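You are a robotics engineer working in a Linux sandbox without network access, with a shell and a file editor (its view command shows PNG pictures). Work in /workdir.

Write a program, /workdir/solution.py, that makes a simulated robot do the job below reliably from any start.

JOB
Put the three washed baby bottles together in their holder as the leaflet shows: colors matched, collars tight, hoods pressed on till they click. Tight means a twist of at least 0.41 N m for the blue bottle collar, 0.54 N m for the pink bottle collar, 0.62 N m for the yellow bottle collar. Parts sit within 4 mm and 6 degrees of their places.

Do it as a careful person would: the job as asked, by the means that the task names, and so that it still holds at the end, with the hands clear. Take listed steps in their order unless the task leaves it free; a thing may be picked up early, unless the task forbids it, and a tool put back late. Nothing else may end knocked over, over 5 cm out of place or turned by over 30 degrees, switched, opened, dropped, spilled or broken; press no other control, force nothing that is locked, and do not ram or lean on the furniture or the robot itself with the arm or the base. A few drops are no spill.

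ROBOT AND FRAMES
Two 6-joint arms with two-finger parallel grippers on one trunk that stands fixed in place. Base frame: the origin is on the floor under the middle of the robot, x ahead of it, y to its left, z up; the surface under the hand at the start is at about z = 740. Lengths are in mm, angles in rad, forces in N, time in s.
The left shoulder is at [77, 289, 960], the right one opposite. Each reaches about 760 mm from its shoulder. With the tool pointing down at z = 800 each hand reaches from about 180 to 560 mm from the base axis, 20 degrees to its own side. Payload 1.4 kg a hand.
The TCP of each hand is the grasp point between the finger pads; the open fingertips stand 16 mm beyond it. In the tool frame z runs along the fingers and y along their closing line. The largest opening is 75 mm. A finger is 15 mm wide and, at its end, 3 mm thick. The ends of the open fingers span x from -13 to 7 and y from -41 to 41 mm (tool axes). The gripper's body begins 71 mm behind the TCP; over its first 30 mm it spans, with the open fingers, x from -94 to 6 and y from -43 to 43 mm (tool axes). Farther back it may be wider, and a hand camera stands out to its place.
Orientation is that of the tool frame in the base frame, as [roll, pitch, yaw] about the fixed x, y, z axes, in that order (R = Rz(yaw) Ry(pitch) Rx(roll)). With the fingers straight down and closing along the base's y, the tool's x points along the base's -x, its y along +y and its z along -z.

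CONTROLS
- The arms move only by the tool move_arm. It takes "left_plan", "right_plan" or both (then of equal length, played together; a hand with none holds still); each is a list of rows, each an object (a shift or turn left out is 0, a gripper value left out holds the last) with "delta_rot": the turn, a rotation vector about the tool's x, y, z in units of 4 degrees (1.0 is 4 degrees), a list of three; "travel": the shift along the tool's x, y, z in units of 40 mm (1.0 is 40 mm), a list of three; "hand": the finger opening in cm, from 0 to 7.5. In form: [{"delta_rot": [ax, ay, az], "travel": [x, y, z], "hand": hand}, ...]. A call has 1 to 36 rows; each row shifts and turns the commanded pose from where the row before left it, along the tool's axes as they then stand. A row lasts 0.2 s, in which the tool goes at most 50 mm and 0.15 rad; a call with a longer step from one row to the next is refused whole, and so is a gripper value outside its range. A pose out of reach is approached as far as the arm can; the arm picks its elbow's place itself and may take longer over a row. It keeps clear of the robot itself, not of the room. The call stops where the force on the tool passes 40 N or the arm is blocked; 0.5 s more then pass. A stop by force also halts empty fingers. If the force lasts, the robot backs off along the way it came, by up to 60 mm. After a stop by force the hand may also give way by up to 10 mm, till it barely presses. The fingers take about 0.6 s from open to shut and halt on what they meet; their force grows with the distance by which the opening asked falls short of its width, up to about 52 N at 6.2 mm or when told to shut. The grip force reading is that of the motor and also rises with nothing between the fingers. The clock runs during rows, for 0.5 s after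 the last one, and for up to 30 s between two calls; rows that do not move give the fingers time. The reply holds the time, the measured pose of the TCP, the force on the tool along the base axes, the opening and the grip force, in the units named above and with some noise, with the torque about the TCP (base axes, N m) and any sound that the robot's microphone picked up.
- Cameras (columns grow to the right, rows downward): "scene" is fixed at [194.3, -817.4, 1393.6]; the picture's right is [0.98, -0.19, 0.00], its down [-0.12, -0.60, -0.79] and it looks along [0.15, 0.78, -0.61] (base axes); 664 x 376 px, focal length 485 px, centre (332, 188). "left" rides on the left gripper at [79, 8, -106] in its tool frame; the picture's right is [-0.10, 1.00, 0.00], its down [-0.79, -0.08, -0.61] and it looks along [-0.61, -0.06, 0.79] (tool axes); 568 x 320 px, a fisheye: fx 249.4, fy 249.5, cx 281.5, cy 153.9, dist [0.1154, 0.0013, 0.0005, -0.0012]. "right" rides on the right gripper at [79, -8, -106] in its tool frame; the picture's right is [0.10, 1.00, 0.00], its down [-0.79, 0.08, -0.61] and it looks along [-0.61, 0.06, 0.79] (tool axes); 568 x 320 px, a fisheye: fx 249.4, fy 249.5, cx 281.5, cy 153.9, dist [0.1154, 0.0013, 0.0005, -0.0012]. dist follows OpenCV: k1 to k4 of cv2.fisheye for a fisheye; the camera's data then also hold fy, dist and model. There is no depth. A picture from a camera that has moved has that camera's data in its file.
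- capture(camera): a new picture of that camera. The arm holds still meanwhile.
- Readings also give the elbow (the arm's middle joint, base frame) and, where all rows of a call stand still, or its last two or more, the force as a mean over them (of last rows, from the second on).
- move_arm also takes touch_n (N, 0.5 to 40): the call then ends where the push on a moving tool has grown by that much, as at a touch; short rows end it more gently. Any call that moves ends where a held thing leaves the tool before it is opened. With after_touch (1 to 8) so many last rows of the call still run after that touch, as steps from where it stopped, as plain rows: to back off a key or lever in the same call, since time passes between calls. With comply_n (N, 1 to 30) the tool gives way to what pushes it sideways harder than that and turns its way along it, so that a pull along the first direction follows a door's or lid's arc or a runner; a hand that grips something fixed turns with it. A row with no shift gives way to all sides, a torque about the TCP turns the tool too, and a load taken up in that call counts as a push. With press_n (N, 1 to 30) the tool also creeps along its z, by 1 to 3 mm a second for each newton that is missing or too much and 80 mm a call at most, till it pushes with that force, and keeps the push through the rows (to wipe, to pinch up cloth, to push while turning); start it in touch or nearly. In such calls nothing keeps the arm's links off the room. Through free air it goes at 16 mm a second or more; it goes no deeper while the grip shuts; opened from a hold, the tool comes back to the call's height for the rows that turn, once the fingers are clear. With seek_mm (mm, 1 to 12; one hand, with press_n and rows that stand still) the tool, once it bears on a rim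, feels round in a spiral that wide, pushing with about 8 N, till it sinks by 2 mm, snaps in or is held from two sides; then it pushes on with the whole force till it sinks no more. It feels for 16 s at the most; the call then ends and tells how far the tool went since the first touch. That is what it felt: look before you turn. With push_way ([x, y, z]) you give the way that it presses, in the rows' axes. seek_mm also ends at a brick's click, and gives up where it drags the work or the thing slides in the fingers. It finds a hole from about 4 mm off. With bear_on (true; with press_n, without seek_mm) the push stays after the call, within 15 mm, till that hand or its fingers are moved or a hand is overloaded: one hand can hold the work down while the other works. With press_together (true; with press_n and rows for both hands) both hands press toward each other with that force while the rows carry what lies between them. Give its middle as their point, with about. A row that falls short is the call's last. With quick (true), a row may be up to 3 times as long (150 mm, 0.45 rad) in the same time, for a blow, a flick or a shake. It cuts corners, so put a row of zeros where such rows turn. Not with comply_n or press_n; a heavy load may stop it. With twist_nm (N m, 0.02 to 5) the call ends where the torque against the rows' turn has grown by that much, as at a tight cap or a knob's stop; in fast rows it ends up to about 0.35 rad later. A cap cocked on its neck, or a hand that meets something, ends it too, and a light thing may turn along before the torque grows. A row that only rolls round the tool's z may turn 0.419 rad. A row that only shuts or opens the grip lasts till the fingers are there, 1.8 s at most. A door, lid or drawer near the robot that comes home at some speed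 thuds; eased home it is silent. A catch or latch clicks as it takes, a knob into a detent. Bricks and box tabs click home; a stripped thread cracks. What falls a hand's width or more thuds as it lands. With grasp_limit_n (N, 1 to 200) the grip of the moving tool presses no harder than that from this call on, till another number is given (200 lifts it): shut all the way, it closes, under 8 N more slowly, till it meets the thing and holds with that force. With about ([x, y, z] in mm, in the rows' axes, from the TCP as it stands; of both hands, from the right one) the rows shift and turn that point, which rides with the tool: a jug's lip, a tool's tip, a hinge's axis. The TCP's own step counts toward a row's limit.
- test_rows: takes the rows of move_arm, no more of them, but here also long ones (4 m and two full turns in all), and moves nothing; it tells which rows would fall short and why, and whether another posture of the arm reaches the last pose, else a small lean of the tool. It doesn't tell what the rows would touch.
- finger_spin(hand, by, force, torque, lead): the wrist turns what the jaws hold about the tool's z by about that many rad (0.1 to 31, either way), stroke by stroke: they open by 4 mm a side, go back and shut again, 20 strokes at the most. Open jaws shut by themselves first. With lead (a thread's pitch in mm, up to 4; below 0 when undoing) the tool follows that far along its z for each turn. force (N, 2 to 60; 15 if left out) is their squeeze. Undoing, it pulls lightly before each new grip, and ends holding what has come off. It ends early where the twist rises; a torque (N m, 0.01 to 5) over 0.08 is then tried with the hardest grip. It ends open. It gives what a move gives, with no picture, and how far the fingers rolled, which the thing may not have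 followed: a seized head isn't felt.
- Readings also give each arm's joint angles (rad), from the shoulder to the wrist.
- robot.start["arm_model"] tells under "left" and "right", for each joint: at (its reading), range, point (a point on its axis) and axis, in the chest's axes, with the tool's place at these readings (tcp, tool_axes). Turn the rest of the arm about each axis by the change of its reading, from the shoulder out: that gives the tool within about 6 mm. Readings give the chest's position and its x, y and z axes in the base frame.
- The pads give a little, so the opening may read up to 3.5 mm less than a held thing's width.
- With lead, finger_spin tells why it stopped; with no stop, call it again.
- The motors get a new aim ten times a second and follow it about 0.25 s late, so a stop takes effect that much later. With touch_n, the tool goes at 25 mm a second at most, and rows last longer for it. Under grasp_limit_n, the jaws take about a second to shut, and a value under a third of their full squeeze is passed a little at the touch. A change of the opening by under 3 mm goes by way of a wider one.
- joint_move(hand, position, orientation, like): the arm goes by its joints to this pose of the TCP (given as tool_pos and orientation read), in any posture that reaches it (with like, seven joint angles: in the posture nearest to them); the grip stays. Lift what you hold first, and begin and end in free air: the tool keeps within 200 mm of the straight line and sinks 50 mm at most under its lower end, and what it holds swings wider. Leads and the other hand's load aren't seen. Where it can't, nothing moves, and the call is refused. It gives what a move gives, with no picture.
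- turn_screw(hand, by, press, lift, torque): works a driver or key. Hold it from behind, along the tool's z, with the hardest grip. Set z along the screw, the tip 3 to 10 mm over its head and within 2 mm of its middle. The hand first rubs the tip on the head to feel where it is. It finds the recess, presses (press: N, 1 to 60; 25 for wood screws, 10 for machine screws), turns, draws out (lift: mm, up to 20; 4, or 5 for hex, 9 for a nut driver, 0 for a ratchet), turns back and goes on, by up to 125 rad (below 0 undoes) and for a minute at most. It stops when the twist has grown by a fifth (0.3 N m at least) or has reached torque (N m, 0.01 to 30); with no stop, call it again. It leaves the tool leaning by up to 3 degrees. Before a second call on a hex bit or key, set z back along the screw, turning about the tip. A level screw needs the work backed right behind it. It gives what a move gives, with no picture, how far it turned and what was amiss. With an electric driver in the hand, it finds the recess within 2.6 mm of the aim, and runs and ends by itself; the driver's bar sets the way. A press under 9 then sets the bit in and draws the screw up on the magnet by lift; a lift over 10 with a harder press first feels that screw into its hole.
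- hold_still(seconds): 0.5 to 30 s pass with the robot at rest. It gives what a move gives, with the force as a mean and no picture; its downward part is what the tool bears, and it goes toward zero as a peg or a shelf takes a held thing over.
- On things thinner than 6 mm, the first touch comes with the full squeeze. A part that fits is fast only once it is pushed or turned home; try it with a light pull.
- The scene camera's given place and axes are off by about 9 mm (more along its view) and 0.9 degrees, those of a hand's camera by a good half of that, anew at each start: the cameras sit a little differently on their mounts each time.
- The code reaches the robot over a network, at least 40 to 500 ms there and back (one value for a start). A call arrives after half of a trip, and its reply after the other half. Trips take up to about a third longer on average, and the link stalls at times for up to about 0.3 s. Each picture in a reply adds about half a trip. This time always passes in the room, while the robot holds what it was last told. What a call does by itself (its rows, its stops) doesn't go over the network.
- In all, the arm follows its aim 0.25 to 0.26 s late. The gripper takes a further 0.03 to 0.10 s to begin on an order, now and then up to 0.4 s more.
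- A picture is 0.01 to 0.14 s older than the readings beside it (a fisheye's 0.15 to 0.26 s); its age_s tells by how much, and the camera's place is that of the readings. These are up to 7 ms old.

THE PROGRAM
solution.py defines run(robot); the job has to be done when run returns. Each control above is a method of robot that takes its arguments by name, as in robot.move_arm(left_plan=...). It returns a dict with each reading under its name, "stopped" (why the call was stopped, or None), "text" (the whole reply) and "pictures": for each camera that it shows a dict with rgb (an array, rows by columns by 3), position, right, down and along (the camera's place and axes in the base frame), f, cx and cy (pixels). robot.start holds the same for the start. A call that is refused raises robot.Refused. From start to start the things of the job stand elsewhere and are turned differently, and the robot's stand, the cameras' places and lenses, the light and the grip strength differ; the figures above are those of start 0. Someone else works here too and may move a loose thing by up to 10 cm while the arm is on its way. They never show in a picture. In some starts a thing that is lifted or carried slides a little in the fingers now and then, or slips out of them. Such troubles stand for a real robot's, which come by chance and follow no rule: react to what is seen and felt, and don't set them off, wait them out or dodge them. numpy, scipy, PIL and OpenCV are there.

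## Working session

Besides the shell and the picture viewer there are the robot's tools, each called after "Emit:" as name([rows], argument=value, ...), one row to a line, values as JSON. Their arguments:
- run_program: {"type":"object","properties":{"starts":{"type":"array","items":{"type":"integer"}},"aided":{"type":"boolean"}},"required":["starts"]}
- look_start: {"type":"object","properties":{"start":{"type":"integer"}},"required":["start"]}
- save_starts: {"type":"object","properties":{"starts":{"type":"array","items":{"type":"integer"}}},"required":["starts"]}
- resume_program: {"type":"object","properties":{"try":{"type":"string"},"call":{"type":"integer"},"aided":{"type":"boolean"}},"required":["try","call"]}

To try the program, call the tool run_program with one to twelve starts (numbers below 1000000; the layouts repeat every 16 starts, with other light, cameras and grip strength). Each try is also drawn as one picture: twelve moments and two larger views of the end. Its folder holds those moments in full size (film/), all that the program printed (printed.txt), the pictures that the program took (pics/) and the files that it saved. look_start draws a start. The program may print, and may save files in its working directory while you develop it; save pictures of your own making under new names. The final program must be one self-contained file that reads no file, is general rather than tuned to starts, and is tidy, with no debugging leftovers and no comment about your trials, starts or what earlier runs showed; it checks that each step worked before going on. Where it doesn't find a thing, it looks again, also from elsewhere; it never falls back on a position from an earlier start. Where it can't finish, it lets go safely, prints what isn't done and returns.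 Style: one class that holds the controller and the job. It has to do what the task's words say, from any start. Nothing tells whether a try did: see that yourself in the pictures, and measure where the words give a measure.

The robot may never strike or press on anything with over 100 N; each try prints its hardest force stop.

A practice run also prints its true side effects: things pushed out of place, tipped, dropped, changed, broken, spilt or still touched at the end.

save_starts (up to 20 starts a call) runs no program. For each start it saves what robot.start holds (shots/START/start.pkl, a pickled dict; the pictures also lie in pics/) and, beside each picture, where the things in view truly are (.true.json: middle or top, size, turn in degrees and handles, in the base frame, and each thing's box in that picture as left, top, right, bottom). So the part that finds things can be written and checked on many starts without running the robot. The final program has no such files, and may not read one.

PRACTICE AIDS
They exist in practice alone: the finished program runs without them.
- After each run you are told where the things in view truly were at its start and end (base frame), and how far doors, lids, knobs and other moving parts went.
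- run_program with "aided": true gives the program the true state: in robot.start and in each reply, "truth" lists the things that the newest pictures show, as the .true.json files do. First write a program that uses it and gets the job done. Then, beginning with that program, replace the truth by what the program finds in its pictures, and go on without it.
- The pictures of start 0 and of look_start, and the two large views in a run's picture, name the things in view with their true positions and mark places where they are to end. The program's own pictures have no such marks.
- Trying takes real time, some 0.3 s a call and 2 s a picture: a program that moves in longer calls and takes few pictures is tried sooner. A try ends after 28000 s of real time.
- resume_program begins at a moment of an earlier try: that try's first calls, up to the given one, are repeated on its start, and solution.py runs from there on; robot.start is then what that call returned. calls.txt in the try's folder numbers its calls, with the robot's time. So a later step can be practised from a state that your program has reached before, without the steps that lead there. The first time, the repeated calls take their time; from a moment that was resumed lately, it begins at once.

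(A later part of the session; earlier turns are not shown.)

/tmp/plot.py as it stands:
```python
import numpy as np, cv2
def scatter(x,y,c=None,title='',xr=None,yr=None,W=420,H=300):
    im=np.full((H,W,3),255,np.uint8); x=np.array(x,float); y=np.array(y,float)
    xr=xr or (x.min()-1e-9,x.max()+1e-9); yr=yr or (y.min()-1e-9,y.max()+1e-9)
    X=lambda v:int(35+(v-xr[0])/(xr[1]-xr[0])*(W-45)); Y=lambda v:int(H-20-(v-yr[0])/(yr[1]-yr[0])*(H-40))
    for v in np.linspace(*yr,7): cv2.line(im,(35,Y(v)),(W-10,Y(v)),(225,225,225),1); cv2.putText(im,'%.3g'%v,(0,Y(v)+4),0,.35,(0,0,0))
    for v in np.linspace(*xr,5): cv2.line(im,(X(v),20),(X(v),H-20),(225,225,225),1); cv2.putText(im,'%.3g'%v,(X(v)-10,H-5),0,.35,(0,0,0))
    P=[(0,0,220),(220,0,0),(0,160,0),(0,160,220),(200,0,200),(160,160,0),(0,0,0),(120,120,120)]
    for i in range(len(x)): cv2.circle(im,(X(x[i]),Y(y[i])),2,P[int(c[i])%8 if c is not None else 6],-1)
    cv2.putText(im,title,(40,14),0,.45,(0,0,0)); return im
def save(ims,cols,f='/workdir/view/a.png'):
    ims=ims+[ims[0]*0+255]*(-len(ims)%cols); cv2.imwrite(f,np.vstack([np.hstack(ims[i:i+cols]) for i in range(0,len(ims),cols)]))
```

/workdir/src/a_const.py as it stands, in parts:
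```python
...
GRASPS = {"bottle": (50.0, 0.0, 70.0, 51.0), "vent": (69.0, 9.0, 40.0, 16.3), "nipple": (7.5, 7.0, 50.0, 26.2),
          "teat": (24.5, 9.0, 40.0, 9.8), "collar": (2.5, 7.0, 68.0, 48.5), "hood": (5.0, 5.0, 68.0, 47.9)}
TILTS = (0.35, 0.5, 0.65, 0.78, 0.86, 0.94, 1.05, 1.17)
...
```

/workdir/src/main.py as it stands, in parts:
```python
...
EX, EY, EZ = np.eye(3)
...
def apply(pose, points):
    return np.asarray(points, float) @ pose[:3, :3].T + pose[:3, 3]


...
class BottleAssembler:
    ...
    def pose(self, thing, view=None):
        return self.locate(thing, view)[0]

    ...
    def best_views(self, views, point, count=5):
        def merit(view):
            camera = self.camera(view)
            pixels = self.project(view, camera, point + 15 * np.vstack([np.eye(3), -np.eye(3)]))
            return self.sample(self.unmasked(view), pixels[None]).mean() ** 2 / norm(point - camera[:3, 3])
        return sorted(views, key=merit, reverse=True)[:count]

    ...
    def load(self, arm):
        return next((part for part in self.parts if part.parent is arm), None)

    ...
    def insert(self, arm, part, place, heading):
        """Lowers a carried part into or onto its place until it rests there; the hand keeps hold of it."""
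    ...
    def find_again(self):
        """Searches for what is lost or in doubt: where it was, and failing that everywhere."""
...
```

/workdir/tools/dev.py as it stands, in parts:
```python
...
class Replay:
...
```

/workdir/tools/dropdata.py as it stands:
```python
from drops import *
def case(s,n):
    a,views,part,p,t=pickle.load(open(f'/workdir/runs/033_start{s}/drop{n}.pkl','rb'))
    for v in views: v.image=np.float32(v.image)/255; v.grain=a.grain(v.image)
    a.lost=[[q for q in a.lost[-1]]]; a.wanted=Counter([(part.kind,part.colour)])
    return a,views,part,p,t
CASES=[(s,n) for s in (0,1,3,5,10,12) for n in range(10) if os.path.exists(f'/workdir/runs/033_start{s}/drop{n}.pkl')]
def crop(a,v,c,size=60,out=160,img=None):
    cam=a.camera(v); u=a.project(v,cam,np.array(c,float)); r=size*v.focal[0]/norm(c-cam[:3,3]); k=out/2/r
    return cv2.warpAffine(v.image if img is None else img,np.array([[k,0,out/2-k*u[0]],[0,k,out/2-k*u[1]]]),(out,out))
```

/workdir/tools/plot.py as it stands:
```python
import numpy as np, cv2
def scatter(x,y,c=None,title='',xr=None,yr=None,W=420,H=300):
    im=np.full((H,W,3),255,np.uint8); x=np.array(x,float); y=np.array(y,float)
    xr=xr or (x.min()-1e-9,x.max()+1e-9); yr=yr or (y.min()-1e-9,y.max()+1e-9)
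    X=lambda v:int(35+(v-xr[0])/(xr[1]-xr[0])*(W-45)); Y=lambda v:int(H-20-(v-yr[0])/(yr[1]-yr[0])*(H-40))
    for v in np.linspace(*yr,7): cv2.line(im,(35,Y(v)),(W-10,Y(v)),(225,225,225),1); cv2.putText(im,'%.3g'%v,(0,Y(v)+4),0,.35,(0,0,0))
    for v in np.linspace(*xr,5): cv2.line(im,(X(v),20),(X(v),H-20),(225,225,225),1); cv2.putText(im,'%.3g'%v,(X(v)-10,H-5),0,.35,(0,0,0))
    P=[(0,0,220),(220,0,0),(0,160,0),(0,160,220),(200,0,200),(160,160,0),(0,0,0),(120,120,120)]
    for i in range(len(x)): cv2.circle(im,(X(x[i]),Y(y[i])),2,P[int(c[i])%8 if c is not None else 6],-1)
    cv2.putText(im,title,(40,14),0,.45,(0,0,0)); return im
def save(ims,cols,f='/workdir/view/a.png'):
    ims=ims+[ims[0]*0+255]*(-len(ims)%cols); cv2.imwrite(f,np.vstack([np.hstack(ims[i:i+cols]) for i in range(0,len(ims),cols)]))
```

Emit:
run_program(starts=[6,8,2,15,0,1,5,12], aided=true)

```text
start 6: the program ran to its end; ended at 517 s after 236 calls; force stops 0; side effects: none; picture: runs/034_start6/film.png
truly, at the start (base frame, mm): bottle holder middle [612.0, 44.0, 758.0], turned -85.0 degrees; blue baby bottle middle [486.0, 132.0, 792.0], turned -53.0 degrees; bottle vent middle [508.0, -312.0, 789.0], turned -92.0 degrees; bottle nipple middle [751.0, 194.0, 758.0], turned 42.0 degrees; pink baby bottle middle [529.0, 218.0, 792.0], turned -91.0 degrees; bottle vent middle [566.0, -313.0, 789.0], turned -92.0 degrees; bottle nipple middle [478.0, -9.0, 758.0], turned -154.0 degrees; yellow baby bottle middle [357.0, 218.0, 792.0], turned -141.0 degrees; bottle vent middle [624.0, -315.0, 789.0], turned -92.0 degrees; bottle nipple middle [326.0, -48.0, 758.0], turned 176.0 degrees; blue bottle collar middle [364.0, -122.0, 750.0], turned -87.0 degrees;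 blue bottle hood middle [589.0, -185.0, 764.0], turned 131.0 degrees; pink bottle collar middle [361.0, 112.0, 750.0], turned -76.0 degrees; pink bottle hood middle [507.0, -173.0, 764.0], turned -75.0 degrees; yellow bottle collar middle [374.0, 40.0, 750.0], turned -89.0 degrees; yellow bottle hood middle [484.0, -90.0, 764.0], turned -78.0 degrees
truly, at the end (base frame, mm): bottle holder middle [613.0, 45.0, 758.0], turned -85.0 degrees; blue baby bottle middle [607.0, 133.0, 798.0], turned -132.0 degrees; bottle vent middle [614.0, 46.0, 826.0], turned -57.0 degrees; bottle nipple middle [423.0, -194.0, 758.0], turned 12.0 degrees; pink baby bottle middle [614.0, 45.0, 798.0], turned -147.0 degrees; bottle vent middle [605.0, 132.0, 826.0], turned -52.0 degrees; bottle nipple middle [470.0, 18.0, 758.0], turned -104.0 degrees; yellow baby bottle middle [621.0, -44.0, 798.0], turned 132.0 degrees; bottle vent middle [620.0, -44.0, 826.0], turned -33.0 degrees; bottle nipple middle [333.0, -42.0, 758.0], turned 177.0 degrees; blue bottle collar middle [364.0, -122.0, 750.0], turned -87.0 degrees; blue bottle hood middle [589.0, -185.0, 764.0], turned 131.0 degrees; pink bottle collar middle [361.0, 112.0, 750.0], turned -76.0 degrees; pink bottle hood middle [507.0, -173.0, 764.0], turned -75.0 degrees; yellow bottle collar middle [374.0, 40.0, 750.0], turned -89.0 degrees; yellow bottle hood middle [484.0, -90.0, 764.0], turned -78.0 degrees
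83 teat 0.65 width 9.3
98 teat 1.05 width 9.3
114 teat 0.94 width 9.3
236 [' pink cup left 0.65 teat', ' pink cup left 1.05 teat', ' pink cup left 0.94 teat', 'ue cup right 1.17 bottle', 'low cup left 1.17 bottle', 'nk cup right 1.17 bottle', 'e bottle right 1.17 vent', 'k bottle right 1.17 vent', 'w bottle right 1.17 vent']
calls 236 real 790 cpu 84

start 8: the program ran to its end; ended at 427 s after 180 calls; force stops 0; side effects: none; picture: runs/034_start8/film.png
truly, at the start (base frame, mm): bottle holder middle [600.0, -86.0, 758.0], turned -90.0 degrees; blue baby bottle middle [633.0, 95.0, 792.0], turned 88.0 degrees; bottle vent middle [533.0, -363.0, 789.0], turned -90.0 degrees; bottle nipple middle [509.0, 67.0, 758.0], turned -1.0 degrees; pink baby bottle middle [400.0, 166.0, 792.0], turned -62.0 degrees; bottle vent middle [591.0, -363.0, 789.0], turned -90.0 degrees; bottle nipple middle [680.0, -27.0, 758.0], turned -69.0 degrees; yellow baby bottle middle [557.0, 176.0, 792.0], turned -32.0 degrees; bottle vent middle [649.0, -362.0, 789.0], turned -90.0 degrees; bottle nipple middle [438.0, -266.0, 758.0], turned 17.0 degrees; blue bottle collar middle [380.0, -92.0, 750.0], turned -97.0 degrees; blue bottle hood middle [361.0, -313.0, 764.0], turned -163.0 degrees; pink bottle collar middle [432.0, 69.0, 750.0], turned -89.0 degrees; pink bottle hood middle [493.0, -149.0, 764.0], turned -170.0 degrees; yellow bottle collar middle [364.0, -6.0, 750.0], turned -94.0 degrees; yellow bottle hood middle [481.0, -43.0, 764.0], turned 24.0 degrees
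truly, at the end (base frame, mm): bottle holder middle [600.0, -86.0, 758.0], turned -90.0 degrees; blue baby bottle middle [600.0, 2.0, 798.0], turned 65.0 degrees; bottle vent middle [598.0, -175.0, 826.0], turned -85.0 degrees; bottle nipple middle [452.0, -243.0, 758.0], turned -28.0 degrees; pink baby bottle middle [600.0, -85.0, 798.0], turned -92.0 degrees; bottle vent middle [598.0, 1.0, 826.0], turned -62.0 degrees; bottle nipple middle [514.0, 102.0, 758.0], turned -24.0 degrees; yellow baby bottle middle [600.0, -174.0, 798.0], turned -47.0 degrees; bottle vent middle [598.0, -86.0, 826.0], turned -38.0 degrees; bottle nipple middle [377.0, -197.0, 758.0], turned 31.0 degrees; blue bottle collar middle [380.0, -92.0, 750.0], turned -97.0 degrees; blue bottle hood middle [361.0, -313.0, 764.0], turned -163.0 degrees; pink bottle collar middle [432.0, 69.0, 750.0], turned -89.0 degrees; pink bottle hood middle [493.0, -149.0, 764.0], turned -170.0 degrees; yellow bottle collar middle [364.0, -6.0, 750.0], turned -94.0 degrees; yellow bottle hood middle [481.0, -43.0, 764.0], turned 24.0 degrees
38 teat 0.65 width 9.2
54 teat 1.05 width 9.2
68 teat 0.94 width 9.2
180 ['pink cup right 0.65 teat', ' pink cup left 1.05 teat', ' pink cup left 0.94 teat', 'ink cup left 1.17 bottle', 'lue cup left 1.17 bottle', 'ow cup right 1.17 bottle', 'e bottle right 1.17 vent', 'k bottle right 1.17 vent', 'w bottle right 1.17 vent']
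calls 180 real 659 cpu 75

start 2: the program ran to its end; ended at 378 s after 170 calls; force stops 0; side effects: none; picture: runs/034_start2/film.png
truly, at the start (base frame, mm): bottle holder middle [627.0, -174.0, 758.0], turned -90.0 degrees; blue baby bottle middle [468.0, -162.0, 792.0], turned 46.0 degrees; bottle vent middle [572.0, -414.0, 789.0], turned -84.0 degrees; bottle nipple middle [649.0, 17.0, 758.0], turned 169.0 degrees; pink baby bottle middle [618.0, 102.0, 792.0], turned -35.0 degrees; bottle vent middle [629.0, -408.0, 789.0], turned -84.0 degrees; bottle nipple middle [420.0, 114.0, 758.0], turned -152.0 degrees; yellow baby bottle middle [462.0, 41.0, 792.0], turned 103.0 degrees; bottle vent middle [687.0, -402.0, 789.0], turned -84.0 degrees; bottle nipple middle [398.0, -424.0, 758.0], turned 144.0 degrees; blue bottle collar middle [381.0, -161.0, 750.0], turned -83.0 degrees; blue bottle hood middle [473.0, -374.0, 764.0], turned -117.0 degrees; pink bottle collar middle [469.0, -42.0, 750.0], turned -81.0 degrees; pink bottle hood middle [467.0, -282.0, 764.0], turned 168.0 degrees; yellow bottle collar middle [375.0, -77.0, 750.0], turned -113.0 degrees; yellow bottle hood middle [395.0, -260.0, 764.0], turned 93.0 degrees
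truly, at the end (base frame, mm): bottle holder middle [627.0, -174.0, 758.0], turned -90.0 degrees; blue baby bottle middle [628.0, -86.0, 798.0], turned 68.0 degrees; bottle vent middle [628.0, -86.0, 826.0], turned -66.0 degrees; bottle nipple middle [528.0, -224.0, 758.0], turned 173.0 degrees; pink baby bottle middle [627.0, -175.0, 798.0], turned -68.0 degrees; bottle vent middle [627.0, -175.0, 826.0], turned -85.0 degrees; bottle nipple middle [420.0, 114.0, 758.0], turned -152.0 degrees; yellow baby bottle middle [628.0, -261.0, 798.0], turned 27.0 degrees; bottle vent middle [630.0, -260.0, 826.0], turned -54.0 degrees; bottle nipple middle [556.0, 28.0, 758.0], turned -121.0 degrees; blue bottle collar middle [381.0, -161.0, 750.0], turned -83.0 degrees; blue bottle hood middle [473.0, -374.0, 764.0], turned -117.0 degrees; pink bottle collar middle [469.0, -42.0, 750.0], turned -81.0 degrees; pink bottle hood middle [467.0, -282.0, 764.0], turned 168.0 degrees; yellow bottle collar middle [375.0, -77.0, 750.0], turned -113.0 degrees; yellow bottle hood middle [395.0, -260.0, 764.0], turned 93.0 degrees
38 teat 0.65 width 9.4
55 teat 0.94 width 9.4
170 ['pink cup right 0.65 teat', 'pink cup right 0.94 teat', 'ow cup right 1.17 bottle', 'lue cup left 1.17 bottle', 'nk cup right 1.17 bottle', 'e bottle right 1.17 vent', 'k bottle right 1.17 vent', 'w bottle right 1.17 vent']
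calls 170 real 622 cpu 74

start 15: the program ran to its end; ended at 482 s after 198 calls; force stops 0; side effects: none; picture: runs/034_start15/film.png
truly, at the start (base frame, mm): bottle holder middle [625.0, 20.0, 758.0], turned -80.0 degrees; blue baby bottle middle [470.0, 79.0, 792.0], turned 175.0 degrees; bottle vent middle [481.0, -169.0, 789.0], turned -93.0 degrees; bottle nipple middle [427.0, 276.0, 758.0], turned 30.0 degrees; pink baby bottle middle [596.0, 221.0, 792.0], turned 13.0 degrees; bottle vent middle [539.0, -172.0, 789.0], turned -93.0 degrees; bottle nipple middle [493.0, 270.0, 758.0], turned 100.0 degrees; yellow baby bottle middle [513.0, 201.0, 792.0], turned -155.0 degrees; bottle vent middle [597.0, -174.0, 789.0], turned -93.0 degrees; bottle nipple middle [454.0, -6.0, 758.0], turned 16.0 degrees; blue bottle collar middle [358.0, -17.0, 750.0], turned -104.0 degrees; blue bottle hood middle [399.0, -205.0, 764.0], turned 170.0 degrees; pink bottle collar middle [429.0, 191.0, 750.0], turned -103.0 degrees; pink bottle hood middle [481.0, -81.0, 764.0], turned -102.0 degrees; yellow bottle collar middle [356.0, 107.0, 750.0], turned -86.0 degrees; yellow bottle hood middle [351.0, -116.0, 764.0], turned -148.0 degrees
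truly, at the end (base frame, mm): bottle holder middle [625.0, 20.0, 758.0], turned -80.0 degrees; blue baby bottle middle [611.0, 106.0, 798.0], turned -152.0 degrees; bottle vent middle [611.0, 104.0, 826.0], turned -66.0 degrees; bottle nipple middle [407.0, 43.0, 758.0], turned 21.0 degrees; pink baby bottle middle [626.0, 20.0, 798.0], turned -37.0 degrees; bottle vent middle [627.0, 21.0, 826.0], turned -82.0 degrees; bottle nipple middle [467.0, 268.0, 758.0], turned 101.0 degrees; yellow baby bottle middle [642.0, -66.0, 798.0], turned -164.0 degrees; bottle vent middle [641.0, -66.0, 826.0], turned -116.0 degrees; bottle nipple middle [527.0, -1.0, 758.0], turned 71.0 degrees; blue bottle collar middle [358.0, -17.0, 750.0], turned -104.0 degrees; blue bottle hood middle [399.0, -205.0, 764.0], turned 170.0 degrees; pink bottle collar middle [429.0, 191.0, 750.0], turned -103.0 degrees; pink bottle hood middle [481.0, -81.0, 764.0], turned -102.0 degrees; yellow bottle collar middle [356.0, 107.0, 750.0], turned -86.0 degrees; yellow bottle hood middle [351.0, -116.0, 764.0], turned -148.0 degrees
38 teat 0.65 width 9.5
54 teat 1.05 width 9.2
69 teat 0.94 width 9.2
198 [' pink cup left 0.65 teat', ' pink cup left 1.05 teat', ' pink cup left 0.94 teat', 'ink cup left 0.78 bottle', 'lue cup left 1.17 bottle', 'ow cup right 1.17 bottle', 'ow cup right 0.86 bottle', 'ue bottle left 1.17 vent', 'nk bottle left 1.17 vent', 'w bottle right 1.17 vent']
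calls 198 real 760 cpu 86

start 0: the program ran to its end; ended at 533 s after 228 calls; force stops 0; side effects: none; picture: runs/034_start0/film.png
truly, at the start (base frame, mm): bottle holder middle [501.0, -95.0, 758.0], turned -89.0 degrees; blue baby bottle middle [439.0, 88.0, 792.0], turned -38.0 degrees; bottle vent middle [370.0, -307.0, 789.0], turned -80.0 degrees; bottle nipple middle [220.0, 149.0, 758.0], turned 20.0 degrees; pink baby bottle middle [583.0, 171.0, 792.0], turned -73.0 degrees; bottle vent middle [427.0, -298.0, 789.0], turned -80.0 degrees; bottle nipple middle [597.0, -29.0, 758.0], turned 174.0 degrees; yellow baby bottle middle [342.0, -176.0, 792.0], turned 7.0 degrees; bottle vent middle [484.0, -288.0, 789.0], turned -80.0 degrees; bottle nipple middle [363.0, -389.0, 758.0], turned 122.0 degrees; blue bottle collar middle [268.0, -185.0, 750.0], turned -93.0 degrees; blue bottle hood middle [257.0, -358.0, 764.0], turned -27.0 degrees; pink bottle collar middle [308.0, 111.0, 750.0], turned -109.0 degrees; pink bottle hood middle [414.0, -114.0, 764.0], turned 4.0 degrees; yellow bottle collar middle [317.0, -15.0, 750.0], turned -86.0 degrees; yellow bottle hood middle [398.0, -20.0, 764.0], turned -25.0 degrees
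truly, at the end (base frame, mm): bottle holder middle [501.0, -95.0, 758.0], turned -89.0 degrees; blue baby bottle middle [500.0, -6.0, 798.0], turned -43.0 degrees; bottle vent middle [500.0, -5.0, 826.0], turned -46.0 degrees; bottle nipple middle [220.0, 149.0, 758.0], turned 20.0 degrees; pink baby bottle middle [501.0, -94.0, 798.0], turned -141.0 degrees; bottle vent middle [501.0, -181.0, 826.0], turned -66.0 degrees; bottle nipple middle [597.0, -29.0, 758.0], turned 174.0 degrees; yellow baby bottle middle [502.0, -183.0, 798.0], turned -2.0 degrees; bottle vent middle [501.0, -94.0, 826.0], turned -57.0 degrees; bottle nipple middle [501.0, -5.0, 872.0], turned 149.0 degrees; blue bottle collar middle [268.0, -185.0, 750.0], turned -93.0 degrees; blue bottle hood middle [257.0, -358.0, 764.0], turned -27.0 degrees; pink bottle collar middle [308.0, 111.0, 750.0], turned -109.0 degrees; pink bottle hood middle [414.0, -114.0, 764.0], turned 4.0 degrees; yellow bottle collar middle [317.0, -15.0, 750.0], turned -86.0 degrees; yellow bottle hood middle [398.0, -20.0, 764.0], turned -25.0 degrees
30 MISPLACED bottle by [ 10. -52.]
30 MISPLACED holder by [13. 40.]
33 Trying again: the pink bottle is not where it was
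94 MISPLACED rack by [-44.  -7.]
115 Trying again: the green vent is not where it was
156 MISPLACED holder by [29. 33.]
158 Trying again: the amber nipple is not where it was
228 [('nipple', 'pink'), ('nipple', 'yellow'), ('collar', 'blue'), ('collar', 'pink'), ('collar', 'yellow'), ('hood', 'blue'), ('hood', 'pink'), ('hood', 'yellow')]
calls 228 real 796 cpu 95

start 1: the program ran to its end; ended at 470 s after 200 calls; force stops 0; side effects: bb teat2 is still touched; picture: runs/034_start1/film.png
truly, at the start (base frame, mm): bottle holder middle [515.0, 48.0, 758.0], turned -92.0 degrees; blue baby bottle middle [545.0, 322.0, 792.0], turned -168.0 degrees; bottle vent middle [502.0, -133.0, 789.0], turned -97.0 degrees; bottle nipple middle [607.0, 107.0, 758.0], turned 134.0 degrees; pink baby bottle middle [630.0, 205.0, 792.0], turned 176.0 degrees; bottle vent middle [560.0, -140.0, 789.0], turned -97.0 degrees; bottle nipple middle [409.0, 174.0, 758.0], turned -126.0 degrees; yellow baby bottle middle [418.0, 267.0, 792.0], turned 153.0 degrees; bottle vent middle [617.0, -146.0, 789.0], turned -97.0 degrees; bottle nipple middle [360.0, -122.0, 758.0], turned 13.0 degrees; blue bottle collar middle [343.0, 43.0, 750.0], turned -89.0 degrees; blue bottle hood middle [419.0, 80.0, 764.0], turned 26.0 degrees; pink bottle collar middle [324.0, 201.0, 750.0], turned -111.0 degrees; pink bottle hood middle [384.0, -49.0, 764.0], turned 67.0 degrees; yellow bottle collar middle [321.0, 114.0, 750.0], turned -83.0 degrees; yellow bottle hood middle [352.0, -209.0, 764.0], turned -159.0 degrees
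truly, at the end (base frame, mm): bottle holder middle [515.0, 48.0, 758.0], turned -92.0 degrees; blue baby bottle middle [517.0, 136.0, 798.0], turned 178.0 degrees; bottle vent middle [516.0, 136.0, 826.0], turned -72.0 degrees; bottle nipple middle [607.0, 107.0, 758.0], turned 134.0 degrees; pink baby bottle middle [515.0, 48.0, 798.0], turned 123.0 degrees; bottle vent middle [511.0, -40.0, 826.0], turned -83.0 degrees; bottle nipple middle [409.0, 174.0, 758.0], turned -126.0 degrees; yellow baby bottle middle [513.0, -40.0, 798.0], turned 113.0 degrees; bottle vent middle [513.0, 47.0, 826.0], turned -75.0 degrees; bottle nipple middle [285.0, 417.0, 998.0], turned 109.0 degrees; blue bottle collar middle [343.0, 43.0, 750.0], turned -89.0 degrees; blue bottle hood middle [419.0, 80.0, 764.0], turned 26.0 degrees; pink bottle collar middle [324.0, 201.0, 750.0], turned -111.0 degrees; pink bottle hood middle [384.0, -49.0, 764.0], turned 67.0 degrees; yellow bottle collar middle [321.0, 114.0, 750.0], turned -83.0 degrees; yellow bottle hood middle [352.0, -209.0, 764.0], turned -159.0 degrees
30 MISPLACED bottle by [ 10. -52.]
48 MISPLACED holder by [23. 72.]
57 Trying again: the yellow cup is not where it was
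111 MISPLACED rack by [-50. -34.]
113 Trying again: the green vent is not where it was
158 MISPLACED holder by [-20.  45.]
170 Trying again: the blue bottle is not where it was
CRASH Unfinished('not found: amber nipple') [('next_step', 1750), ('find_again', 1665)]
calls 200 real 818 cpu 98

start 5: the program ran to its end; ended at 446 s after 199 calls; force stops 0; side effects: none; picture: runs/034_start5/film.png
truly, at the start (base frame, mm): bottle holder middle [557.0, -4.0, 758.0], turned -85.0 degrees; blue baby bottle middle [399.0, 276.0, 792.0], turned 142.0 degrees; bottle vent middle [470.0, -251.0, 789.0], turned -88.0 degrees; bottle nipple middle [277.0, -12.0, 758.0], turned 4.0 degrees; pink baby bottle middle [634.0, 256.0, 792.0], turned -93.0 degrees; bottle vent middle [528.0, -250.0, 789.0], turned -88.0 degrees; bottle nipple middle [455.0, 62.0, 758.0], turned -2.0 degrees; yellow baby bottle middle [507.0, 260.0, 792.0], turned 18.0 degrees; bottle vent middle [586.0, -248.0, 789.0], turned -88.0 degrees; bottle nipple middle [534.0, 178.0, 758.0], turned -176.0 degrees; blue bottle collar middle [396.0, -26.0, 750.0], turned -90.0 degrees; blue bottle hood middle [372.0, -238.0, 764.0], turned 100.0 degrees; pink bottle collar middle [441.0, 152.0, 750.0], turned -109.0 degrees; pink bottle hood middle [426.0, -101.0, 764.0], turned 40.0 degrees; yellow bottle collar middle [364.0, 186.0, 750.0], turned -71.0 degrees; yellow bottle hood middle [284.0, -137.0, 764.0], turned 93.0 degrees
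truly, at the end (base frame, mm): bottle holder middle [557.0, -4.0, 758.0], turned -85.0 degrees; blue baby bottle middle [549.0, 83.0, 798.0], turned 146.0 degrees; bottle vent middle [566.0, -92.0, 826.0], turned -73.0 degrees; bottle nipple middle [548.0, 84.0, 872.0], turned 43.0 degrees; pink baby bottle middle [557.0, -4.0, 798.0], turned -96.0 degrees; bottle vent middle [548.0, 83.0, 826.0], turned -56.0 degrees; bottle nipple middle [455.0, 62.0, 758.0], turned -2.0 degrees; yellow baby bottle middle [566.0, -92.0, 798.0], turned -15.0 degrees; bottle vent middle [556.0, -4.0, 826.0], turned -63.0 degrees; bottle nipple middle [534.0, 178.0, 758.0], turned -176.0 degrees; blue bottle collar middle [396.0, -26.0, 750.0], turned -90.0 degrees; blue bottle hood middle [372.0, -238.0, 764.0], turned 100.0 degrees; pink bottle collar middle [441.0, 152.0, 750.0], turned -109.0 degrees; pink bottle hood middle [426.0, -101.0, 764.0], turned 40.0 degrees; yellow bottle collar middle [364.0, 186.0, 750.0], turned -71.0 degrees; yellow bottle hood middle [284.0, -137.0, 764.0], turned 93.0 degrees
30 MISPLACED bottle by [-65. -32.]
51 Trying again: the yellow bottle is not where it was
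76 MISPLACED holder by [ 59. -61.]
85 Trying again: the pink cup is not where it was
106 MISPLACED rack by [18. 74.]
110 Trying again: the green vent is not where it was
168 MISPLACED holder by [-25. -43.]
179 Trying again: the blue bottle is not where it was
199 [('nipple', 'pink'), ('nipple', 'yellow'), ('collar', 'blue'), ('collar', 'pink'), ('collar', 'yellow'), ('hood', 'blue'), ('hood', 'pink'), ('hood', 'yellow')]
calls 199 real 742 cpu 85

start 12: the program ran to its end; ended at 420 s after 188 calls; force stops 0; side effects: none; picture: runs/034_start12/film.png
truly, at the start (base frame, mm): bottle holder middle [530.0, -72.0, 758.0], turned -89.0 degrees; blue baby bottle middle [429.0, 149.0, 792.0], turned -177.0 degrees; bottle vent middle [497.0, -285.0, 789.0], turned -100.0 degrees; bottle nipple middle [256.0, -30.0, 758.0], turned 150.0 degrees; pink baby bottle middle [593.0, 186.0, 792.0], turned 47.0 degrees; bottle vent middle [554.0, -295.0, 789.0], turned -100.0 degrees; bottle nipple middle [623.0, 56.0, 758.0], turned 5.0 degrees; yellow baby bottle middle [340.0, 219.0, 792.0], turned -163.0 degrees; bottle vent middle [611.0, -306.0, 789.0], turned -100.0 degrees; bottle nipple middle [300.0, -220.0, 758.0], turned -31.0 degrees; blue bottle collar middle [391.0, -91.0, 750.0], turned -115.0 degrees; blue bottle hood middle [410.0, -274.0, 764.0], turned -175.0 degrees; pink bottle collar middle [434.0, 60.0, 750.0], turned -60.0 degrees; pink bottle hood middle [409.0, -181.0, 764.0], turned -122.0 degrees; yellow bottle collar middle [306.0, 50.0, 750.0], turned -105.0 degrees; yellow bottle hood middle [513.0, 132.0, 764.0], turned -92.0 degrees
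truly, at the end (base frame, mm): bottle holder middle [530.0, -72.0, 758.0], turned -89.0 degrees; blue baby bottle middle [528.0, 16.0, 798.0], turned 158.0 degrees; bottle vent middle [527.0, 16.0, 826.0], turned -68.0 degrees; bottle nipple middle [256.0, -30.0, 758.0], turned 150.0 degrees; pink baby bottle middle [530.0, -73.0, 798.0], turned -13.0 degrees; bottle vent middle [531.0, -72.0, 826.0], turned -75.0 degrees; bottle nipple middle [623.0, 56.0, 758.0], turned 5.0 degrees; yellow baby bottle middle [532.0, -159.0, 798.0], turned 152.0 degrees; bottle vent middle [533.0, -160.0, 826.0], turned -84.0 degrees; bottle nipple middle [530.0, -72.0, 872.0], turned -55.0 degrees; blue bottle collar middle [391.0, -91.0, 750.0], turned -115.0 degrees; blue bottle hood middle [410.0, -274.0, 764.0], turned -175.0 degrees; pink bottle collar middle [434.0, 60.0, 750.0], turned -60.0 degrees; pink bottle hood middle [409.0, -181.0, 764.0], turned -122.0 degrees; yellow bottle collar middle [306.0, 50.0, 750.0], turned -105.0 degrees; yellow bottle hood middle [513.0, 132.0, 764.0], turned -92.0 degrees
30 MISPLACED bottle by [-65. -32.]
30 MISPLACED holder by [ 70. -25.]
34 Trying again: the blue bottle is not where it was
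96 MISPLACED rack by [85.  0.]
100 Trying again: the green vent is not where it was
158 MISPLACED holder by [ 24. -36.]
168 Trying again: the pink bottle is not where it was
188 [('nipple', 'blue'), ('nipple', 'yellow'), ('collar', 'blue'), ('collar', 'pink'), ('collar', 'yellow'), ('hood', 'blue'), ('hood', 'pink'), ('hood', 'yellow')]
calls 188 real 654 cpu 79
```

```bash
cd /workdir; export PYTHONWARNINGS=ignore; sed -i 's/"teat": (24.5, 9.0, 40.0, 9.8)/"teat": (24.5, 9.0, 40.0, 9.3)/' src/a_const.py; python tools/build.py; python tools/show.py 034_1 156 200 | cut -c1-220; ls runs/034_start1/state*; cat tools/shots.py
```

```text
1799 lines
  156 insert L | vent 1.21 z868.9 t0.8 err(-0.7 0.4 -1.1) t0 | bottle -- z745.6 t0.6 err(-0.6 0.3 -0.4) t0 || est(0.4 2.2 123.3) true(0.0 2.0 124.0) o: bo0.9
  158 insert L | vent 0.87 z798.2 t1.0 err(0.1 -0.1 0.2) t1 o: bo1.1 bo1.0 cu0.9
  160 insert L | vent 1.16 z788.8 t0.5 err(0.4 -0.3 -0.2) t0 o: bo1.1 bo1.1 cu0.8
  163 withdraw L | vent 1.27 z788.1 t1.3 err(0.4 -0.2 -0.9) t0 o: bo1.0
163 fetch green vent pink bottle left 1.17 vent take -0.64 give -0.46 ease 0.74
  165 reach_for L | vent 1.15 z751.8 t0.0 err(0.1 -0.3 -0.2) t0 o: ve1.1
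  167 reach_for L | vent 1.37 z751.7 t0.0 err(0.2 -0.2 -0.3) t0 o: 
  169 pick_up L | vent 0.94 z751.7 t0.3 err(-0.3 -0.8 -0.3) t0 o: 
170 insert left green vent pink bottle -0.46
  173 insert L | vent 1.21 z868.2 t1.0 err(-0.0 -0.7 -0.8) t1 | bottle -- z746.2 t0.5 err(0.4 -0.4 0.2) t0 || est(1.1 -0.2 121.9) true(1.0 0.0 123.0) o: bo1.1
  175 insert L | vent 0.74 z800.0 t0.9 err(0.7 -0.5 0.0) t1 o: bo1.0 ve1.3 bo1.2 bo0.9
  177 insert L | vent 1.29 z789.2 t0.7 err(1.3 -0.5 0.2) t1 o: bo1.0 ve1.4 bo1.2 bo1.2 cu1.0
  180 withdraw L | vent 1.28 z788.5 t1.3 err(1.0 -1.4 -0.5) t0 o: bo1.0
180 fetch green vent yellow bottle right 1.17 vent take 0.51 give 0.10 ease 0.75
  183 reach_for R | vent 1.34 z751.7 t0.0 err(0.7 -1.3 -0.3) t0 o: 
  185 reach_for R | vent -- z751.7 t0.0 err(0.7 -1.3 -0.3) t0 o: 
  187 pick_up R | vent -- z751.7 t0.2 err(0.7 -1.3 -0.3) t0 o: 
188 insert right green vent yellow bottle 0.10
  190 insert R | vent 1.21 z869.0 t0.5 err(0.5 -1.0 -0.0) t0 | bottle -- z746.1 t0.4 err(0.6 -1.0 0.1) t0 || est(5.2 -1.0 122.9) true(5.0 -1.0 123.0) o: ve1.0
  192 insert R | vent 0.85 z798.6 t0.7 err(0.8 0.1 -0.4) t1 o: ve1.2 bo1.1 bo1.1
  194 insert R | vent 1.19 z789.0 t0.4 err(2.2 -0.0 -0.0) t0 o: ve1.3 bo1.2 bo1.1 cu1.0
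  197 withdraw R | vent 1.33 z788.0 t0.7 err(1.2 0.1 -1.0) t0 o: bo1.2
198 [' pink cup left 0.65 teat', ' pink cup left 1.05 teat', ' pink cup left 0.94 teat', 'ink cup left 0.78 bottle', 'lue cup left 1.17 bottle', 'ow cup right 1.17 bottle', 'ow cup right 0.86 bottle', 'ue bottle left 1.1
runs/034_start1/state102.pkl
runs/034_start1/state111.pkl
runs/034_start1/state113.pkl
runs/034_start1/state115.pkl
runs/034_start1/state122.pkl
runs/034_start1/state131.pkl
runs/034_start1/state141.pkl
runs/034_start1/state149.pkl
runs/034_start1/state158.pkl
runs/034_start1/state168.pkl
runs/034_start1/state170.pkl
runs/034_start1/state171.pkl
runs/034_start1/state200.pkl
runs/034_start1/state30.pkl
runs/034_start1/state38.pkl
runs/034_start1/state48.pkl
runs/034_start1/state55.pkl
runs/034_start1/state57.pkl
runs/034_start1/state58.pkl
runs/034_start1/state66.pkl
runs/034_start1/state77.pkl
runs/034_start1/state85.pkl
runs/034_start1/state94.pkl
import sys; sys.path.insert(0,'/workdir/tools')
from lib import *
from montage import montage
D=pickle.load(open(sys.argv[1]+'/log.pkl','rb')); cols=int(sys.argv[2]); sc=float(sys.argv[3])
S=D['shots']; I=eval(sys.argv[4]) if len(sys.argv)>4 else range(len(S))
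crop=eval(sys.argv[5]) if len(sys.argv)>5 else None
f=lambda p:(p['rgb'] if crop is None or p['cam']=='scene' else p['rgb'][crop[1]:crop[3],crop[0]:crop[2]])[...,::-1] if p['cam']=='scene' else (p['rgb'] if crop is None else p['rgb'][crop[1]:crop[3],crop[0]:crop[2]])[::-1,::-1,::-1]
montage([np.ascontiguousarray(f(S[i])) for i in I],'view/a.png',cols,sc,['%d %s'%(i,S[i]['tag']) for i in I])
print([(i,p['cam'][0]+':'+p['tag']) for i,p in enumerate(S)])
```

```bash
cd /workdir; export PYTHONWARNINGS=ignore; head -8 tools/show.py | cut -c1-200; python - <<'E'
import sys; sys.path.insert(0,'/workdir/tools')
from probe import *
ev=pickle.load(open('runs/034_start1/events.pkl','rb'))
for e in ev:
    if e['call']>=156 and e['tag'] in('call','say','crash'): print(e['call'],e.get('name',''),e.get('what',''),e.get('text','')[:80])
# replay the recovery from state171
a=pickle.load(open('runs/034_start1/state171.pkl','rb')); R=Replay('runs/034_start1',171); a.robot=R; a.quiet=True; a.base_call=0
con=a.confirm
def confirm(views,part):
    mid=apply(a.pose(part),EZ*part.shape.height/2); V=a.best_views(views,mid)
    r=con(views,part); print('  confirm',part.colour,part.kind,a.pose(part)[:3,3].round(),r,[None if v.seen.get(id(part)) is None else round(float(v.seen[id(part)]),2) for v in V]); return r
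a.confirm=confirm
idf=a.identify
def identify(views,*x,**k):
    print('identify',len(views),dict(a.wanted),a.holder.seated); idf(views,*x,**k); print('   ->',dict(a.wanted),a.holder.seated,a.pose(a.holder)[:3,3]); a.V=views
a.identify=identify
try: a.find_again()
except Unfinished as e: print(e)
import plot
from dropdata import crop
V=a.best_views(a.V,np.array([607,107,758.]),8)
plot.save([np.uint8(crop(a,v,np.array([607,107,758.]),90,240)[...,::-1]*255) for v in V],4)
E
```

```text
"""show.py RUN [first last] : trace with errors against the truth;  show.py RUN -p call,call,... : overlays"""
from dev import *
from main import *
from montage import montage
def kind_of(t): k=[k for k in('collar','hood','baby','stand','vent','nipple','holder') if k in t['name']]; return {'baby':'bottle'}.get(k[0],k[0]) if k else None
def true_foot(part,truth,off=0):
    k,c,P,_=part; C=[]
    for t in truth or []:
158   MISPLACED holder by [-20.  45.]
158 next_step  
158 fetch amber nipple blue bottle left 0.50 nipple take -1.37 give -0.26 ease 1.00 
165 close_on left amber nipple 
168 next_step  
168 insert left amber nipple blue bottle -0.26 
170   Trying again: the blue bottle is not where it was
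170 next_step  
170 get_clear  
171 next_step  
171 find_again  
179 lose amber nipple 
179 lose blue hood 
179 look_everywhere  
200   Traceback (most recent call last):
  File "/workdir/tools/traced.py", line 56, i
  confirm blue bottle [494. 184. 746.] False [-0.06, 0.08, 0.12]
  confirm pink bottle [492.  97. 747.] False [0.02, 0.11, 0.03]
  confirm yellow bottle [491.   9. 747.] False [0.2, 0.23, None]
  confirm amber nipple [605. 111. 740.] False [0.43, -0.13, None]
  confirm amber nipple [406. 177. 740.] True [1.07, None, 1.15]
  confirm blue hood [416.  84. 740.] False [-0.06, 0.79, None]
identify 3 {('nipple', 'amber'): 1, ('hood', 'blue'): 1} False
  confirm blue bottle [515. 139. 746.] True [0.72, 1.12, 0.95]
  confirm pink bottle [512.  51. 747.] True [0.61, 1.11, 0.83]
  confirm yellow bottle [511. -37. 747.] True [0.72, None, 1.32]
   -> {('nipple', 'amber'): 1, ('hood', 'blue'): 1} True [512.27  50.92 740.11]
  confirm pink collar [322. 204. 740.] True [0.99, 0.81, 0.63, 0.75, 0.99]
  confirm pink hood [382. -46. 740.] True [1.01, 1.0, 0.98, 1.01, 1.02]
  confirm blue collar [341.  47. 740.] True [0.99, 1.04, 0.97, 1.0, 0.84]
  confirm yellow collar [319. 118. 740.] True [1.06, 0.96, 1.0, 0.8, 0.92]
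  confirm yellow hood [ 350. -207.  740.] True [1.1, 1.01, 1.02, 1.04, 0.9]
  confirm amber nipple [406. 178. 740.] True [1.12, 1.05, 1.03, 0.3, 0.93]
identify 10 {('nipple', 'amber'): 1, ('hood', 'blue'): 1} True
   -> {('nipple', 'amber'): 1} True [512.32  51.02 740.11]
not found: amber nipple
```

View /workdir/view/a.png

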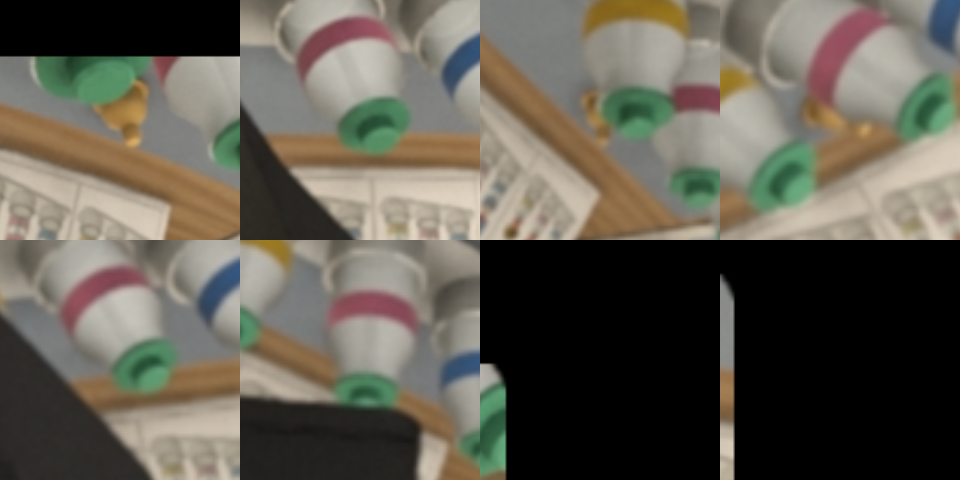

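```bash
cd /workdir; python - <<'E'
import cv2,numpy as np
I=[cv2.imread(f'/workdir/shots/{s}/pics/000_scene.png')[40:376,100:600] for s in range(16)]
cv2.imwrite('/workdir/view/a.png',np.vstack([np.hstack(I[i:i+4]) for i in range(0,16,4)]))
E
```

```text
(no output)
```

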